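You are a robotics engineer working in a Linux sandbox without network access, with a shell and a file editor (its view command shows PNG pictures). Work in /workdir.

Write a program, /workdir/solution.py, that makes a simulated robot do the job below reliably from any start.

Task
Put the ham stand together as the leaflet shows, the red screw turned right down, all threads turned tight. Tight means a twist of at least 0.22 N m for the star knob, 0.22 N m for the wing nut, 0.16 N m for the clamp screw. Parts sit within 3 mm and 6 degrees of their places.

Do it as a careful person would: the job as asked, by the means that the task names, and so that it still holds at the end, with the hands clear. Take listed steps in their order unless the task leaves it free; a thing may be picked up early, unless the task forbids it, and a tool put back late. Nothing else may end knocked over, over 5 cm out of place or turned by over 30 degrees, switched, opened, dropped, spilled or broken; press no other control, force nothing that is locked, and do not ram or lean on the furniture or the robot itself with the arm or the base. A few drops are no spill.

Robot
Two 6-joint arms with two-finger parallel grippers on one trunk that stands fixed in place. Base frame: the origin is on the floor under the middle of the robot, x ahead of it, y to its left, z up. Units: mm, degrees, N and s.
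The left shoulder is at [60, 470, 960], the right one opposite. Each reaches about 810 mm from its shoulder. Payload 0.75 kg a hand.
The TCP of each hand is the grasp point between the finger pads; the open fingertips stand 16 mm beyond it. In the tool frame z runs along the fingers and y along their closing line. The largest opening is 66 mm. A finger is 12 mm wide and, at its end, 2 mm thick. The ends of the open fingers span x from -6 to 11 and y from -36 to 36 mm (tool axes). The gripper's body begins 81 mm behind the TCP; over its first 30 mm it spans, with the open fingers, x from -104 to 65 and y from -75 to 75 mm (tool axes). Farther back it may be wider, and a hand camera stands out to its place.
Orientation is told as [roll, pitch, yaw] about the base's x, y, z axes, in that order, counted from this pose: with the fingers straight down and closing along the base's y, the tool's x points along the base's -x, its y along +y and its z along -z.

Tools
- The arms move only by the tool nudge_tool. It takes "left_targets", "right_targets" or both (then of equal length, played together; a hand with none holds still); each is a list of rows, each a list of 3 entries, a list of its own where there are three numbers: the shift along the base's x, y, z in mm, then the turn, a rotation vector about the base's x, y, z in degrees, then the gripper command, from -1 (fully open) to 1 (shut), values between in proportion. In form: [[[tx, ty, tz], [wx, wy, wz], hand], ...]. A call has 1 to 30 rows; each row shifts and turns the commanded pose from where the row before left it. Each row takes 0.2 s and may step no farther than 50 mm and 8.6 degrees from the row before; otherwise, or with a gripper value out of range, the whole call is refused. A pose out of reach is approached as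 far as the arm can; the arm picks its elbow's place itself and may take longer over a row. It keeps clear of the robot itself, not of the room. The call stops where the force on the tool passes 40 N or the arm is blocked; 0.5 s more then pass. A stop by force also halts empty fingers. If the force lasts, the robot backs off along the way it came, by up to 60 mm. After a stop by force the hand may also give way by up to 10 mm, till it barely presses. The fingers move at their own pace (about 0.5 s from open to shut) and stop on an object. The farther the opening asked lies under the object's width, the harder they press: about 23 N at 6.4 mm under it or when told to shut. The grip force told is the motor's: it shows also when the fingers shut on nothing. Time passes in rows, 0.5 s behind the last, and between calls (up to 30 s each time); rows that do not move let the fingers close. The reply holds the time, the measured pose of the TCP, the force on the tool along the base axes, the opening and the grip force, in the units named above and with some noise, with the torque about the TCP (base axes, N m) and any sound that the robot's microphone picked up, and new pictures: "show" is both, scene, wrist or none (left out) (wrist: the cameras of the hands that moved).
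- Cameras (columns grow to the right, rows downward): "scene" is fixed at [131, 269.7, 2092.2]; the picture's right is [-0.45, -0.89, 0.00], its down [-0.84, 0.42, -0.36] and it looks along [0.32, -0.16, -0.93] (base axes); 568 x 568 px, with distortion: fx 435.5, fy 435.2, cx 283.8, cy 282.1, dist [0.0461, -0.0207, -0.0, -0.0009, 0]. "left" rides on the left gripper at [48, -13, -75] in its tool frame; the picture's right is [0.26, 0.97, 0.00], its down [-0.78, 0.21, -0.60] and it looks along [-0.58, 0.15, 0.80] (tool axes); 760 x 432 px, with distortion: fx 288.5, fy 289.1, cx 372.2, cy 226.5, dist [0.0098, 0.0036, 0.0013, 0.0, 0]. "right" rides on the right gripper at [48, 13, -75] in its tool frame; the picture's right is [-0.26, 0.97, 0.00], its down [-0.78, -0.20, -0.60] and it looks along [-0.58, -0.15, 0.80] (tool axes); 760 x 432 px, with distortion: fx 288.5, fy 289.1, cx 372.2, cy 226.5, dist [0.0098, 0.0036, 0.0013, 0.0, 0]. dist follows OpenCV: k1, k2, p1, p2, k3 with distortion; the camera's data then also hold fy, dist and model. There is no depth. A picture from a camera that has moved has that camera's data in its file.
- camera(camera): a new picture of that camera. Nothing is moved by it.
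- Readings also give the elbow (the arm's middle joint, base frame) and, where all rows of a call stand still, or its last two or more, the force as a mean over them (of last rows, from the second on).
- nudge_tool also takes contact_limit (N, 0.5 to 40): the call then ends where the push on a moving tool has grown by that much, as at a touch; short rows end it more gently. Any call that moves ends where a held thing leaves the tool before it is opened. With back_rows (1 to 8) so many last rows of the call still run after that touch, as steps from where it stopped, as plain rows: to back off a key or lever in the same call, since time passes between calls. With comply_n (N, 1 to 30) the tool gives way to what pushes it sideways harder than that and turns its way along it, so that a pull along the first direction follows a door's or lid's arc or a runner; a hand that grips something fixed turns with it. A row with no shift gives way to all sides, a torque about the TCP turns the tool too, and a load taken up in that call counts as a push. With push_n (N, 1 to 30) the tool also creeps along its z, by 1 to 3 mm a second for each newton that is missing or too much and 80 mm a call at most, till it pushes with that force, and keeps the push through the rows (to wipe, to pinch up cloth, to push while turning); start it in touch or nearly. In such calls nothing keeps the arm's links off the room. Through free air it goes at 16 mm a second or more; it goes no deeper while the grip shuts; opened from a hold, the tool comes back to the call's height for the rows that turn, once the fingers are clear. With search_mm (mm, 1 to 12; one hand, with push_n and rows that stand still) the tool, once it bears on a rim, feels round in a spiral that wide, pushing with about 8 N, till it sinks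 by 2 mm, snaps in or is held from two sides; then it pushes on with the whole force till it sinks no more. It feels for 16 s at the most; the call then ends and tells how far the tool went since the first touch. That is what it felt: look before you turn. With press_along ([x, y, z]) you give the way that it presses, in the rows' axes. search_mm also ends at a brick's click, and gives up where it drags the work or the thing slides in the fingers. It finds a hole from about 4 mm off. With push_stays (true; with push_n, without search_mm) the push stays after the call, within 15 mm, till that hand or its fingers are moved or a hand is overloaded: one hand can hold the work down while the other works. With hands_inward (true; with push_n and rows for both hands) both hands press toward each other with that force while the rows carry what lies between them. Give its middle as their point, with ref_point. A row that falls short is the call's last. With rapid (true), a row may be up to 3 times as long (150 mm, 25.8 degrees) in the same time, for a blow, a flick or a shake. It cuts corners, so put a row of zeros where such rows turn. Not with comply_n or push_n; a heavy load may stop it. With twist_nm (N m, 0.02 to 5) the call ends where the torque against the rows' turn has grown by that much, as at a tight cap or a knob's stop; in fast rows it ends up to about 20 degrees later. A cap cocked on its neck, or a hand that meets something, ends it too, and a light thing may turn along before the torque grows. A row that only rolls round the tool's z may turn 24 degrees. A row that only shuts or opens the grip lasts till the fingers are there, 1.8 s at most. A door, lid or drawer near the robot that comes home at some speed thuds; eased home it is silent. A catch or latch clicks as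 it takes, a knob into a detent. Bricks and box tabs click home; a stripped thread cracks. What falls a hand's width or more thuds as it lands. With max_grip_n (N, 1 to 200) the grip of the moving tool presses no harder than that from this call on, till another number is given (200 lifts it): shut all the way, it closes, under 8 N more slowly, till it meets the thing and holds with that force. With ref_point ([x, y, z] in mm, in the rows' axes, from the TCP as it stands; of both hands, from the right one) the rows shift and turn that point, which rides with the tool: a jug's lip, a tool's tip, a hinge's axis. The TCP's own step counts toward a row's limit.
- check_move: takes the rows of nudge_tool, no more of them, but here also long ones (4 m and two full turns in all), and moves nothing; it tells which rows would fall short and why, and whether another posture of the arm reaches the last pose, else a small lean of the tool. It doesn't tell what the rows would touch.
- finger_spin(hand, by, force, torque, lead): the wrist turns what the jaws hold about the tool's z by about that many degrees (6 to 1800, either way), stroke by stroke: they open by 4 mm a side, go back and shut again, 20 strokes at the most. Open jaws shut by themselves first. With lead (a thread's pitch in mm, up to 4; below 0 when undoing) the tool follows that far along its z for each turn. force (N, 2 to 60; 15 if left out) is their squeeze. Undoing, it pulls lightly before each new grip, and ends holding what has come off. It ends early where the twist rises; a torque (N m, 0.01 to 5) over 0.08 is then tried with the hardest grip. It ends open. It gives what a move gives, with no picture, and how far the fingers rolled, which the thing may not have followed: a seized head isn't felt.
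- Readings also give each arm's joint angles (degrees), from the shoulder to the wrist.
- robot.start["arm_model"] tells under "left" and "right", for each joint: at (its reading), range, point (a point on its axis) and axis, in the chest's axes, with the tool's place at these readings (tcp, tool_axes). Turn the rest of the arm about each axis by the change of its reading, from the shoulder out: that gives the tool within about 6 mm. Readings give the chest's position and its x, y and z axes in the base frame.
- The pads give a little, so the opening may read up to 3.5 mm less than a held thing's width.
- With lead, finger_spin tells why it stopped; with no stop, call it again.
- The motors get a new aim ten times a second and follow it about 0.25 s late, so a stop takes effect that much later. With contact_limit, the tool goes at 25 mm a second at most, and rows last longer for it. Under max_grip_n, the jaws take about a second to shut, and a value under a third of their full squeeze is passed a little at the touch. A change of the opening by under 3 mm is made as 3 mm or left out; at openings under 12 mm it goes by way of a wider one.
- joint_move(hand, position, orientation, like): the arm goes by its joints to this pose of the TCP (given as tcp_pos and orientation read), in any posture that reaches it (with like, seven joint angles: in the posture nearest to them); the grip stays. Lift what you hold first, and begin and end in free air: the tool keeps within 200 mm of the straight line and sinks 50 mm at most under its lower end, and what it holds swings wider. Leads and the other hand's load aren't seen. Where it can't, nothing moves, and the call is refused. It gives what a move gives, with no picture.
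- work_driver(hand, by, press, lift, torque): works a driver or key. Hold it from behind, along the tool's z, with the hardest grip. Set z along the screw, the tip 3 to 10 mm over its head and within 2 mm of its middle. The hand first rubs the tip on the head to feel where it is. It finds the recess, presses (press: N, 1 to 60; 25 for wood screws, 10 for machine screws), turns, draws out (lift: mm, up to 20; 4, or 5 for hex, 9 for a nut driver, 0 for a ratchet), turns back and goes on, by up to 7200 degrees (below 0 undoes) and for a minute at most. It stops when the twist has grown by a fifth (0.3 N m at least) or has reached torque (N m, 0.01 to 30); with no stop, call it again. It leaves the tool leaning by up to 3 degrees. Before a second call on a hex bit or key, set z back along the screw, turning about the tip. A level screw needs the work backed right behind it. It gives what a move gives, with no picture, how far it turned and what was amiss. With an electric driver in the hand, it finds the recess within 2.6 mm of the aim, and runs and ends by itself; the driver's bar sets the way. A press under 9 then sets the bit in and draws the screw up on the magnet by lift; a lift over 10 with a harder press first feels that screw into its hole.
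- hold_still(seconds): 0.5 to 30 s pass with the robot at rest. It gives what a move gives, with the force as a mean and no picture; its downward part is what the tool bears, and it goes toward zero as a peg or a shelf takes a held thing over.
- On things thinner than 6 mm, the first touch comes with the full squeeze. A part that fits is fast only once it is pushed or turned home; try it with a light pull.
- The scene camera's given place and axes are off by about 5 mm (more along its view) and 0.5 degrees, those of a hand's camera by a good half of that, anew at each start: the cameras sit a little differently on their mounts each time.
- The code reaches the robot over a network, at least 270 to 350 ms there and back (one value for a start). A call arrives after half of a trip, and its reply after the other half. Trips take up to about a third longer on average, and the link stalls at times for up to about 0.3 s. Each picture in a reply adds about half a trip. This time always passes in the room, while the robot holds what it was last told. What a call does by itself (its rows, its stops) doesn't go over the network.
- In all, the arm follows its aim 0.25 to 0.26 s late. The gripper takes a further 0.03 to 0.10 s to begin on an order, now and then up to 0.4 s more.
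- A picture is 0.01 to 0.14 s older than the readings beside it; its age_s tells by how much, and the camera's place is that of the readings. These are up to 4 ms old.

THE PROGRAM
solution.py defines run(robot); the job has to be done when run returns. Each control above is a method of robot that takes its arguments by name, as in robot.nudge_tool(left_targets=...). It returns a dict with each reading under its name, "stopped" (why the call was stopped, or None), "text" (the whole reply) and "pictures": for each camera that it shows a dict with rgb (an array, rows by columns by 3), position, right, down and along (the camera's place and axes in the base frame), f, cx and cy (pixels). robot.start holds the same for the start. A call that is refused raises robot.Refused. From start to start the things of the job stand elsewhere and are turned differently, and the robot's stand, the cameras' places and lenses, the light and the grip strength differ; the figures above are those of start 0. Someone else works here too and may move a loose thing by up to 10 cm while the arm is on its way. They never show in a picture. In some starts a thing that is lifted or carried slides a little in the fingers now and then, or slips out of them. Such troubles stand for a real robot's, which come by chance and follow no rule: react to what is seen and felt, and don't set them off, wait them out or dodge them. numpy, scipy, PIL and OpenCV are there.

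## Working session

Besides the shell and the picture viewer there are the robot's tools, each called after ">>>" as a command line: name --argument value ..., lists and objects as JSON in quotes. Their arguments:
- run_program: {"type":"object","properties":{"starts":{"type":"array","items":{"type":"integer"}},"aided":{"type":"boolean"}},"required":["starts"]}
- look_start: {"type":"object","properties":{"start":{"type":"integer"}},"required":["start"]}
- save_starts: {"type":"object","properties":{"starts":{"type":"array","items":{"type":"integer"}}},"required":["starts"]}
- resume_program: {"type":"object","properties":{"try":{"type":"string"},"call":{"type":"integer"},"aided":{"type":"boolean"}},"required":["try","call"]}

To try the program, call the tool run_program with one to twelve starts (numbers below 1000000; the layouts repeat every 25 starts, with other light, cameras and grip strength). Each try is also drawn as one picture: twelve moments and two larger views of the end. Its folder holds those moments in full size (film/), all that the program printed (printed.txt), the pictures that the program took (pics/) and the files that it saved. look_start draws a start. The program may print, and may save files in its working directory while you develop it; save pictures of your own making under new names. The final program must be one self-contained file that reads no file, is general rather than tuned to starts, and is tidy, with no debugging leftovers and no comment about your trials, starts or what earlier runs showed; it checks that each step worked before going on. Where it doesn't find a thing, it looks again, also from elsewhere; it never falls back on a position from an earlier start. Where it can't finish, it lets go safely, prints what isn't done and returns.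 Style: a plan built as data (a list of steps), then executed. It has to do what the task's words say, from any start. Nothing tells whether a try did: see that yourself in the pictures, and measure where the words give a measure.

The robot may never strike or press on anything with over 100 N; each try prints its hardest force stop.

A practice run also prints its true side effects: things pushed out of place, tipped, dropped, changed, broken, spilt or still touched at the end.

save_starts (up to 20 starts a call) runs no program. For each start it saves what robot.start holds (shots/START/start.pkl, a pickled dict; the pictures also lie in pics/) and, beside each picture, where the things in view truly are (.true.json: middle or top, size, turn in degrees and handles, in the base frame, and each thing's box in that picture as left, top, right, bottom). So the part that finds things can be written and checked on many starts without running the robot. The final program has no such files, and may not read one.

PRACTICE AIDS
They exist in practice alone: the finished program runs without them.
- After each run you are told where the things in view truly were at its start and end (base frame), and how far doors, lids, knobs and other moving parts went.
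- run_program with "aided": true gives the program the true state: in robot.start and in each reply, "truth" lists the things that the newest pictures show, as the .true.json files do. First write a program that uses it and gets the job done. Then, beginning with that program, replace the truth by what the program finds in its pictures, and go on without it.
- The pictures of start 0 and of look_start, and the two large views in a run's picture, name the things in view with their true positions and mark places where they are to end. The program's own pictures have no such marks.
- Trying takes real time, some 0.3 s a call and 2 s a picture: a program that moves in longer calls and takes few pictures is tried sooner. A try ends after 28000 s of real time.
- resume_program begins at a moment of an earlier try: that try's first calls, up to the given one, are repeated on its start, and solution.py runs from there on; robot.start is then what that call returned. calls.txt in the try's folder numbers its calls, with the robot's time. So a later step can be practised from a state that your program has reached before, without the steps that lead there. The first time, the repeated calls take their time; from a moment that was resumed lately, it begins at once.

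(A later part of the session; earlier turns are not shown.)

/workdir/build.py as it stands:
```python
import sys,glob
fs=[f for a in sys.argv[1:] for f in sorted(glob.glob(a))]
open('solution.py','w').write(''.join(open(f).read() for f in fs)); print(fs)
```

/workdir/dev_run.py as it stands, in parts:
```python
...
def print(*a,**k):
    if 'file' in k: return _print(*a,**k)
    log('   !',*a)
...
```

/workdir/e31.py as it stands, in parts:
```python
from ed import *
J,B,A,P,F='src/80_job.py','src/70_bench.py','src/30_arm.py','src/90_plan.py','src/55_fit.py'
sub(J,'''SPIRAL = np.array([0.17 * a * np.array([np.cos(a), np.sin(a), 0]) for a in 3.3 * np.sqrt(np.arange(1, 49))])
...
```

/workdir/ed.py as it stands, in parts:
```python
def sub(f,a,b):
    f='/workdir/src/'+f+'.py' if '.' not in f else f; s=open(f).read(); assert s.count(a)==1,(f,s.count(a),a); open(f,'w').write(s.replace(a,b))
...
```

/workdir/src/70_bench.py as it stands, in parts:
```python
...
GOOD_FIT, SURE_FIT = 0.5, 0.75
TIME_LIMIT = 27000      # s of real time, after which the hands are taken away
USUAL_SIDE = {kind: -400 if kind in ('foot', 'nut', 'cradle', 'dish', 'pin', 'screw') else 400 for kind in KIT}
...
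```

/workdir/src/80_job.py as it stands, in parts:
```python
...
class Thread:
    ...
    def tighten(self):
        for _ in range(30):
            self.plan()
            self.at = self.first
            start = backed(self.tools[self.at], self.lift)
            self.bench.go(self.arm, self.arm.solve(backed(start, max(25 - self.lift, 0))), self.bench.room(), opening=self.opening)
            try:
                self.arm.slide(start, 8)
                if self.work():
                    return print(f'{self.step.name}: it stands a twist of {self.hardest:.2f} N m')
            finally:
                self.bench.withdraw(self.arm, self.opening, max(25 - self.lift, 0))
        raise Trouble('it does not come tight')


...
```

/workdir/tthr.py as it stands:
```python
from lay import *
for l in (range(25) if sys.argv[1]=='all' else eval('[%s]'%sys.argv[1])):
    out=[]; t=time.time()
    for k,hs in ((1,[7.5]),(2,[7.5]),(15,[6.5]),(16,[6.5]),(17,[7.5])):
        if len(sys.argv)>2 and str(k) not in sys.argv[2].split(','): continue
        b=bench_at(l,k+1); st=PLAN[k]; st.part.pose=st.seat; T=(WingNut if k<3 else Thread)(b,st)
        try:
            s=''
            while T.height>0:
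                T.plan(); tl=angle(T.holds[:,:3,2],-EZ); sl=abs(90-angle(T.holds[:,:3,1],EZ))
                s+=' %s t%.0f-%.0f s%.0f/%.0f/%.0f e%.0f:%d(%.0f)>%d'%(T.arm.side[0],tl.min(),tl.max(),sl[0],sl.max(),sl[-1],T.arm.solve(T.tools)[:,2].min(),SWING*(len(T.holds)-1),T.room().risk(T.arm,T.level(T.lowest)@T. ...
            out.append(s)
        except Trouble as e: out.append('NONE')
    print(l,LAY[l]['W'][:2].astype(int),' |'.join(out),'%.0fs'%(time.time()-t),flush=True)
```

>>> run_program --starts '[319,321,141]'

```text
start 319: the program ran to its end; ended at 533 s after 254 calls; force stops 0; side effects: none; picture: runs/028_start319/film.png
truly, at the start (base frame, mm): column foot ring middle [321.0, 451.0, 913.0], turned 50.0 degrees; turned column middle [310.0, 711.0, 948.0], turned -16.0 degrees; steady pin middle [443.0, -70.0, 946.0], turned -90.0 degrees; column foot ring middle [312.0, 593.0, 913.0], turned 68.0 degrees; turned column middle [524.0, 484.0, 940.0], turned 162.0 degrees; spacer sleeve middle [434.0, 563.0, 923.0], turned -7.0 degrees; steady pin middle [443.0, -125.0, 946.0], turned -90.0 degrees; notched yoke middle [515.0, 379.0, 913.0], turned 89.0 degrees; clamp bar middle [440.0, 727.0, 914.0], turned -21.0 degrees; cradle foot middle [371.0, -110.0, 929.0], turned -90.0 degrees; ham cradle middle [385.0, -304.0, 936.0], turned -107.0 degrees; drip dish middle [296.0, -329.0, 917.0], turned 103.0 degrees; star knob middle [479.0, 595.0, 921.0], turned -173.0 degrees; wing nut middle [251.0, 160.0, 907.0], turned -9.0 degrees; star knob middle [398.0, 524.0, 921.0], turned 91.0 degrees; wing nut middle [286.0, -170.0, 916.0], turned 73.0 degrees
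truly, at the end (base frame, mm): column foot ring middle [321.0, 451.0, 913.0], turned 50.0 degrees; turned column middle [310.0, 711.0, 948.0], turned -16.0 degrees; spacer sleeve middle [332.0, 778.0, 915.0], turned 66.0 degrees; steady pin middle [428.0, 138.0, 947.0], turned -91.0 degrees; column foot ring middle [312.0, 593.0, 913.0], turned 68.0 degrees; turned column middle [524.0, 484.0, 940.0], turned 162.0 degrees; spacer sleeve middle [434.0, 563.0, 923.0], turned -7.0 degrees; steady pin middle [318.0, 138.0, 947.0], turned -53.0 degrees; notched yoke middle [515.0, 379.0, 913.0], turned 89.0 degrees; clamp bar middle [440.0, 727.0, 914.0], turned -21.0 degrees; cradle foot middle [371.0, -110.0, 929.0], turned -90.0 degrees; ham cradle middle [385.0, -304.0, 936.0], turned -107.0 degrees; drip dish middle [296.0, -329.0, 917.0], turned 103.0 degrees; star knob middle [479.0, 595.0, 921.0], turned -173.0 degrees; wing nut middle [251.0, 160.0, 907.0], turned -9.0 degrees; star knob middle [398.0, 524.0, 921.0], turned 91.0 degrees
[252 524] FAILED GiveUp('the time is up')  ['run', 'do', 'confirm', 'looks_at', 'look_at', 'go', 'mind_the_time']

start 321: the program ran to its end; ended at 478 s after 214 calls; force stops 0; side effects: none; picture: runs/028_start321/film.png
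truly, at the start (base frame, mm): column foot ring middle [423.0, 263.0, 913.0], turned -3.0 degrees; turned column middle [533.0, 578.0, 940.0], turned 49.0 degrees; spacer sleeve middle [655.0, 439.0, 915.0], turned 123.0 degrees; steady pin middle [593.0, -270.0, 946.0], turned -90.0 degrees; column foot ring middle [415.0, 355.0, 913.0], turned -156.0 degrees; turned column middle [571.0, 523.0, 948.0], turned -150.0 degrees; spacer sleeve middle [665.0, 533.0, 915.0], turned 20.0 degrees; steady pin middle [593.0, -325.0, 946.0], turned -90.0 degrees; notched yoke middle [526.0, 305.0, 922.0], turned -90.0 degrees; clamp bar middle [480.0, 408.0, 914.0], turned 12.0 degrees; cradle foot middle [497.0, -472.0, 922.0], turned 69.0 degrees; ham cradle middle [591.0, -484.0, 936.0], turned 90.0 degrees; drip dish middle [700.0, -462.0, 909.0], turned 82.0 degrees; star knob middle [655.0, 356.0, 913.0], turned 38.0 degrees; wing nut middle [468.0, -293.0, 916.0], turned -70.0 degrees; star knob middle [423.0, 489.0, 921.0], turned 101.0 degrees
truly, at the end (base frame, mm): column foot ring middle [423.0, 263.0, 913.0], turned -3.0 degrees; turned column middle [533.0, 578.0, 940.0], turned 49.0 degrees; spacer sleeve middle [655.0, 439.0, 915.0], turned 123.0 degrees; steady pin middle [578.0, -62.0, 947.0], turned -72.0 degrees; column foot ring middle [415.0, 355.0, 913.0], turned -156.0 degrees; turned column middle [571.0, 523.0, 948.0], turned -150.0 degrees; spacer sleeve middle [665.0, 533.0, 915.0], turned 20.0 degrees; steady pin middle [468.0, -62.0, 947.0], turned -36.0 degrees; notched yoke middle [526.0, 305.0, 922.0], turned -90.0 degrees; clamp bar middle [480.0, 408.0, 914.0], turned 12.0 degrees; cradle foot middle [524.0, -145.0, 947.0], turned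 0.0 degrees; ham cradle middle [591.0, -484.0, 936.0], turned 90.0 degrees; drip dish middle [700.0, -462.0, 909.0], turned 82.0 degrees; star knob middle [655.0, 356.0, 913.0], turned 38.0 degrees; wing nut middle [468.0, -290.0, 916.0], turned -71.0 degrees; star knob middle [423.0, 489.0, 921.0], turned 101.0 degrees
[89 229]    ! cradle foot on the studs: a screw beside it seems to have been moved
[132 312]    ! board checked from afar (0.0 0.0 0.0|0 0 0)

start 141: the program ran to its end; ended at 423 s after 214 calls; force stops 0; side effects: none; picture: runs/028_start141/film.png
truly, at the start (base frame, mm): column foot ring middle [416.0, 218.0, 913.0], turned 56.0 degrees; turned column middle [691.0, 434.0, 925.0], turned -82.0 degrees; spacer sleeve middle [417.0, 342.0, 923.0], turned 69.0 degrees; steady pin middle [593.0, -320.0, 946.0], turned -90.0 degrees; column foot ring middle [417.0, 514.0, 910.0], turned 167.0 degrees; turned column middle [582.0, 319.0, 948.0], turned 89.0 degrees; spacer sleeve middle [461.0, 327.0, 923.0], turned 176.0 degrees; steady pin middle [593.0, -375.0, 946.0], turned -90.0 degrees; notched yoke middle [526.0, 255.0, 922.0], turned -90.0 degrees; clamp bar middle [499.0, 427.0, 920.0], turned 141.0 degrees; cradle foot middle [451.0, -296.0, 922.0], turned -5.0 degrees; ham cradle middle [552.0, -658.0, 919.0], turned 171.0 degrees; drip dish middle [460.0, -496.0, 917.0], turned 177.0 degrees; star knob middle [579.0, 215.0, 921.0], turned -123.0 degrees; wing nut middle [427.0, -384.0, 916.0], turned -16.0 degrees; star knob middle [581.0, 514.0, 913.0], turned -8.0 degrees
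truly, at the end (base frame, mm): column foot ring middle [416.0, 218.0, 913.0], turned 56.0 degrees; turned column middle [691.0, 434.0, 925.0], turned -82.0 degrees; spacer sleeve middle [417.0, 342.0, 923.0], turned 69.0 degrees; steady pin middle [469.0, -112.0, 947.0], turned -76.0 degrees; column foot ring middle [417.0, 514.0, 909.0], turned 166.0 degrees; turned column middle [582.0, 319.0, 948.0], turned 89.0 degrees; spacer sleeve middle [461.0, 327.0, 923.0], turned 176.0 degrees; steady pin middle [579.0, -112.0, 947.0], turned -92.0 degrees; notched yoke middle [526.0, 255.0, 922.0], turned -90.0 degrees; clamp bar middle [499.0, 427.0, 920.0], turned 141.0 degrees; cradle foot middle [525.0, -195.0, 947.0], turned 1.0 degrees; ham cradle middle [552.0, -658.0, 919.0], turned 171.0 degrees; drip dish middle [460.0, -496.0, 917.0], turned 177.0 degrees; star knob middle [579.0, 215.0, 921.0], turned -123.0 degrees; wing nut middle [429.0, -384.0, 916.0], turned -16.0 degrees; star knob middle [581.0, 514.0, 913.0], turned -8.0 degrees
```

```bash
cd /workdir && for s in 319 321 141; do echo == $s; grep -vE "hold v|locate|pick " runs/028_start$s/log.txt | cut -c1-140; done
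```

```text
== 319
[94 263] spot 24 views; odd [] missing []
[95 266] CHECKPOINT next [5] wall 371 cpu 49 mem 341
[95 266] STEP 5 far steady pin
[99 277]   board [-0.1 -0.1 -0.1]  yaw 0.03
[125 328]   board [-0.2 -0.1 -0.2]  yaw 0.07
[139 350]   enter False calls 14 tilt 45 off (0.1 2.1 -0.8|-0 -0 0) F [ 0.3 -0.6  3. ]
[156 373]   enter False calls 15 tilt 45 off (1.7 2.6 -1.3|0 -1 -0) F [ 0.9 -1.8  3.6]
[173 396]   enter False calls 15 tilt 46 off (1.3 2.5 -1.8|1 -1 -0) F [ 1.1 -1.2  2.7]
[180 406]   board [ 0.  -0.  -0.1]  yaw -0.01
[189 419]   enter True calls 9 tilt 25 off (1.0 0.5 -4.1|-0 -0 -0) F [-0.3  0.3  1.4]
[193 424]   lower True fall 0.00 z 80 73 72
[193 424]   let go at (56.0 -62.9 14.1|-1 -0 -45) F [0.4 0.6 0.6]
[201 437]   board [-0.1 -0.   0.3]  yaw 0.16
[201 437]   confirm v54 True 0.74/0.77 (0.7 -0.6 -2.5|-1 -1 -0) 
[202 440] CHECKPOINT next [6] wall 712 cpu 61 mem 341
[202 440] STEP 6 near steady pin
[206 446]   board [ 0.  -0.1  0.2]  yaw 0.03
[231 492]   board [ 0.   1.  -0.6]  yaw 0.16
[245 512]   enter True calls 14 tilt 52 off (-0.9 0.2 -5.8|0 -0 -0) F [0.6 1.8 0.3]
[249 518]   lower True fall 0.00 z 72 69 68
[249 518]   let go at (-55.1 -60.6 16.6|1 -0 44) F [ 0.2 -0.6  1.5]
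[252 524] FAILED GiveUp('the time is up')  ['run', 'do', 'confirm', 'looks_at', 'look_at', 'go', 'mind_the_time']
== 321
[73 188] spot 24 views; odd [] missing []
[74 192] CHECKPOINT next [0] wall 274 cpu 40 mem 334
[74 192] STEP 0 cradle foot on the studs
[78 200]   board [ 1.7 -3.   1. ]  yaw -0.37
[89 229]    ! cradle foot on the studs: a screw beside it seems to have been moved
[104 257]   board [-0.7  0.5  0.9]  yaw -0.09
[109 267]   enter True calls 5 tilt 46 off (-1.0 -0.5 -6.6|-0 0 0) F [-0.2 -1.5 -0.2]
[113 272]   lower True fall 0.00 z 68 64 64
[113 272]   let go at (-2.1 -144.6 33.9|-0 0 0) F [ 0.5 -0.1  0.9]
[121 286]   board [ 1.  -3.3  0.4]  yaw -0.11
[121 286]   confirm v45 True 0.69/0.90 (-0.8 0.2 -0.3|-1 -0 0) 
[122 288] CHECKPOINT next [5] wall 427 cpu 48 mem 334
[122 288] STEP 5 far steady pin
[132 312]    ! board checked from afar (0.0 0.0 0.0|0 0 0)
[132 312]   board [0. 0. 0.]  yaw 0.00
[146 342]   board [-3.  -2.  -1.6]  yaw -0.03
[158 360]   enter True calls 12 tilt 36 off (-1.1 -0.1 -7.5|2 0 -0) F [-2.2 -1.5  1.1]
[161 363]   lower True fall 0.00 z 80 79
[161 363]   let go at (53.9 -61.9 15.1|2 -1 44) F [1.1 0.7 1.2]
[169 377]   board [-2.6 -1.4 -0.9]  yaw 0.05
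[169 377]   confirm v58 True 0.80/0.77 (-0.8 -0.4 -0.5|-0 1 -0) 
[170 379] CHECKPOINT next [6] wall 579 cpu 57 mem 334
[170 379] STEP 6 near steady pin
[174 386]   board [-2.6  0.1  0.1]  yaw 0.07
[195 435]   board [-0.7 -3.5  1. ]  yaw -0.39
[197 440]   enter True calls 2 tilt 44 off (-0.5 0.2 -5.6|-0 1 -0) F [-1.2 -1.1  4.3]
[204 453]   lower True fall 0.00 z 83 83 83 75 73 72
[204 453]   let go at (-53.9 -60.7 19.6|11 3 -164) F [-0.7  1.   3.6]
[212 469]   board [-1.6  0.1  0.7]  yaw 0.46
[212 469]   confirm v70 True 0.85/0.79 (-1.7 0.1 1.2|-1 1 -0) 
[213 472] CHECKPOINT next [] wall 742 cpu 66 mem 334
== 141
[71 183] spot 24 views; odd [] missing []
[72 186] CHECKPOINT next [5] wall 267 cpu 39 mem 333
[72 186] STEP 5 far steady pin
[76 195]   board [-1.1  0.3 -0.4]  yaw 0.05
[92 227]   board [-0.5  0.6 -0.6]  yaw 0.07
[100 239]   enter True calls 8 tilt 44 off (0.4 0.1 -4.6|-0 -0 0) F [-0.2 -0.5  1.2]
[104 244]   lower True fall 0.00 z 75 73 72
[104 244]   let go at (55.5 -60.4 17.6|0 0 45) F [-1.8 -2.5  3.2]
[112 257]   board [-0.6 -0.4 -0.3]  yaw -0.03
[112 257]   confirm v41 True 0.68/0.79 (0.3 1.0 -0.5|0 -1 -0) 
[113 259] CHECKPOINT next [6] wall 408 cpu 46 mem 333
[113 259] STEP 6 near steady pin
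[117 265]   board [-0.4  0.4 -0.5]  yaw 0.12
[133 292]   board [-1.2  0.8 -0.1]  yaw -0.12
[145 308]   enter True calls 12 tilt 60 off (-0.2 -0.9 -6.5|-1 -1 0) F [0.5 0.8 0.6]
[149 314]   lower True fall 0.00 z 66 63 63
[149 314]   let go at (-56.0 -61.6 15.8|-1 -0 -0) F [0.2 0.1 3.5]
[157 328]   board [-0.5 -0.  -0.4]  yaw 0.11
[157 328]   confirm v50 True 0.73/0.82 (0.8 0.2 0.5|0 -0 0) 
[158 330] CHECKPOINT next [0] wall 537 cpu 51 mem 333
[158 330] STEP 0 cradle foot on the studs
[162 337]   board [-0.5  0.2 -0.3]  yaw 0.11
[189 380]   board [-0.7  0.2 -0.7]  yaw 0.00
[200 396]   enter True calls 11 tilt 29 off (0.8 0.8 -8.3|-1 -1 0) F [3.5 1.2 0.3]
[203 399]   lower True fall 0.00 z 57 55
[203 399]   let go at (-1.2 -145.7 33.1|2 -1 180) F [0.4 0.2 3.5]
[211 413]   board [-0.5 -0.1 -0.4]  yaw 0.18
[211 413]   confirm v59 True 0.90/0.94 (1.0 0.0 -0.1|-1 -0 1) 
[212 415] CHECKPOINT next [] wall 692 cpu 57 mem 333
```

```bash
cd /workdir && python build.py 'src/*.py' >/dev/null && sed -i 's/^TIME_LIMIT = 27000 /TIME_LIMIT = 1 /' solution.py && grep -n "^TIME_LIMIT" solution.py
```

```text
1596:TIME_LIMIT = 1      # s of real time, after which the hands are taken away
```

>>> run_program --starts '[141]'

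```text
start 141: the program ran to its end; ended at 39 s after 16 calls; force stops 0; side effects: none; picture: runs/029_start141/film.png
truly, at the start (base frame, mm): column foot ring middle [416.0, 218.0, 913.0], turned 56.0 degrees; turned column middle [691.0, 434.0, 925.0], turned -82.0 degrees; spacer sleeve middle [417.0, 342.0, 923.0], turned 69.0 degrees; steady pin middle [593.0, -320.0, 946.0], turned -90.0 degrees; column foot ring middle [417.0, 514.0, 910.0], turned 167.0 degrees; turned column middle [582.0, 319.0, 948.0], turned 89.0 degrees; spacer sleeve middle [461.0, 327.0, 923.0], turned 176.0 degrees; steady pin middle [593.0, -375.0, 946.0], turned -90.0 degrees; notched yoke middle [526.0, 255.0, 922.0], turned -90.0 degrees; clamp bar middle [499.0, 427.0, 920.0], turned 141.0 degrees; cradle foot middle [451.0, -296.0, 922.0], turned -5.0 degrees; ham cradle middle [552.0, -658.0, 919.0], turned 171.0 degrees; drip dish middle [460.0, -496.0, 917.0], turned 177.0 degrees; star knob middle [579.0, 215.0, 921.0], turned -123.0 degrees; wing nut middle [427.0, -384.0, 916.0], turned -16.0 degrees; star knob middle [581.0, 514.0, 913.0], turned -8.0 degrees
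truly, at the end (base frame, mm): column foot ring middle [416.0, 218.0, 913.0], turned 56.0 degrees; turned column middle [691.0, 434.0, 925.0], turned -82.0 degrees; spacer sleeve middle [417.0, 342.0, 923.0], turned 69.0 degrees; steady pin middle [593.0, -320.0, 946.0], turned -90.0 degrees; column foot ring middle [417.0, 514.0, 910.0], turned 167.0 degrees; turned column middle [582.0, 319.0, 948.0], turned 89.0 degrees; spacer sleeve middle [461.0, 327.0, 923.0], turned 176.0 degrees; steady pin middle [593.0, -375.0, 946.0], turned -90.0 degrees; notched yoke middle [526.0, 255.0, 922.0], turned -90.0 degrees; clamp bar middle [499.0, 427.0, 920.0], turned 141.0 degrees; cradle foot middle [451.0, -296.0, 922.0], turned -5.0 degrees; ham cradle middle [552.0, -658.0, 919.0], turned 171.0 degrees; drip dish middle [460.0, -496.0, 917.0], turned 177.0 degrees; star knob middle [579.0, 215.0, 921.0], turned -123.0 degrees; wing nut middle [427.0, -384.0, 916.0], turned -16.0 degrees; star knob middle [581.0, 514.0, 913.0], turned -8.0 degrees
Giving up: the time is up
Not done: cradle foot on the studs, far wing nut, near wing nut, cradle in its foot, drip dish in the recess, far steady pin, near steady pin, far foot ring, near foot ring, far column, near column, yoke on the columns, far spacer sleeve, near spacer sleeve, clamp bar, far star knob, near star knob, red clamp screw
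```

```bash
cd /workdir && cat runs/029_start141/printed.txt
```

```text
Giving up: the time is up
Not done: cradle foot on the studs, far wing nut, near wing nut, cradle in its foot, drip dish in the recess, far steady pin, near steady pin, far foot ring, near foot ring, far column, near column, yoke on the columns, far spacer sleeve, near spacer sleeve, clamp bar, far star knob, near star knob, red clamp screw
```

```bash
cd /workdir && python - <<'EOF'
from ed import *
sub('src/80_job.py','''                    return print(f'{self.step.name}: it stands a twist of {self.hardest:.2f} N m')
''','''                    print(f'{self.step.name}: it stands a twist of {self.hardest:.2f} N m')
                    return
''')
EOF
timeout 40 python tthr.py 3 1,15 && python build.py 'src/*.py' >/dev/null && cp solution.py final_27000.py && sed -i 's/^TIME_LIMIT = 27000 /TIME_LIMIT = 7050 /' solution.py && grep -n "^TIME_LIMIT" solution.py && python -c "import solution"
```

```text
3 [473  50]  r t14-33 s0/15/2 e49:187(3)>1 r t14-33 s0/15/2 e49:187(3)>0 | l t40-40 s0/0/0 e42:120(1)>0 4s
1596:TIME_LIMIT = 7050      # s of real time, after which the hands are taken away
```

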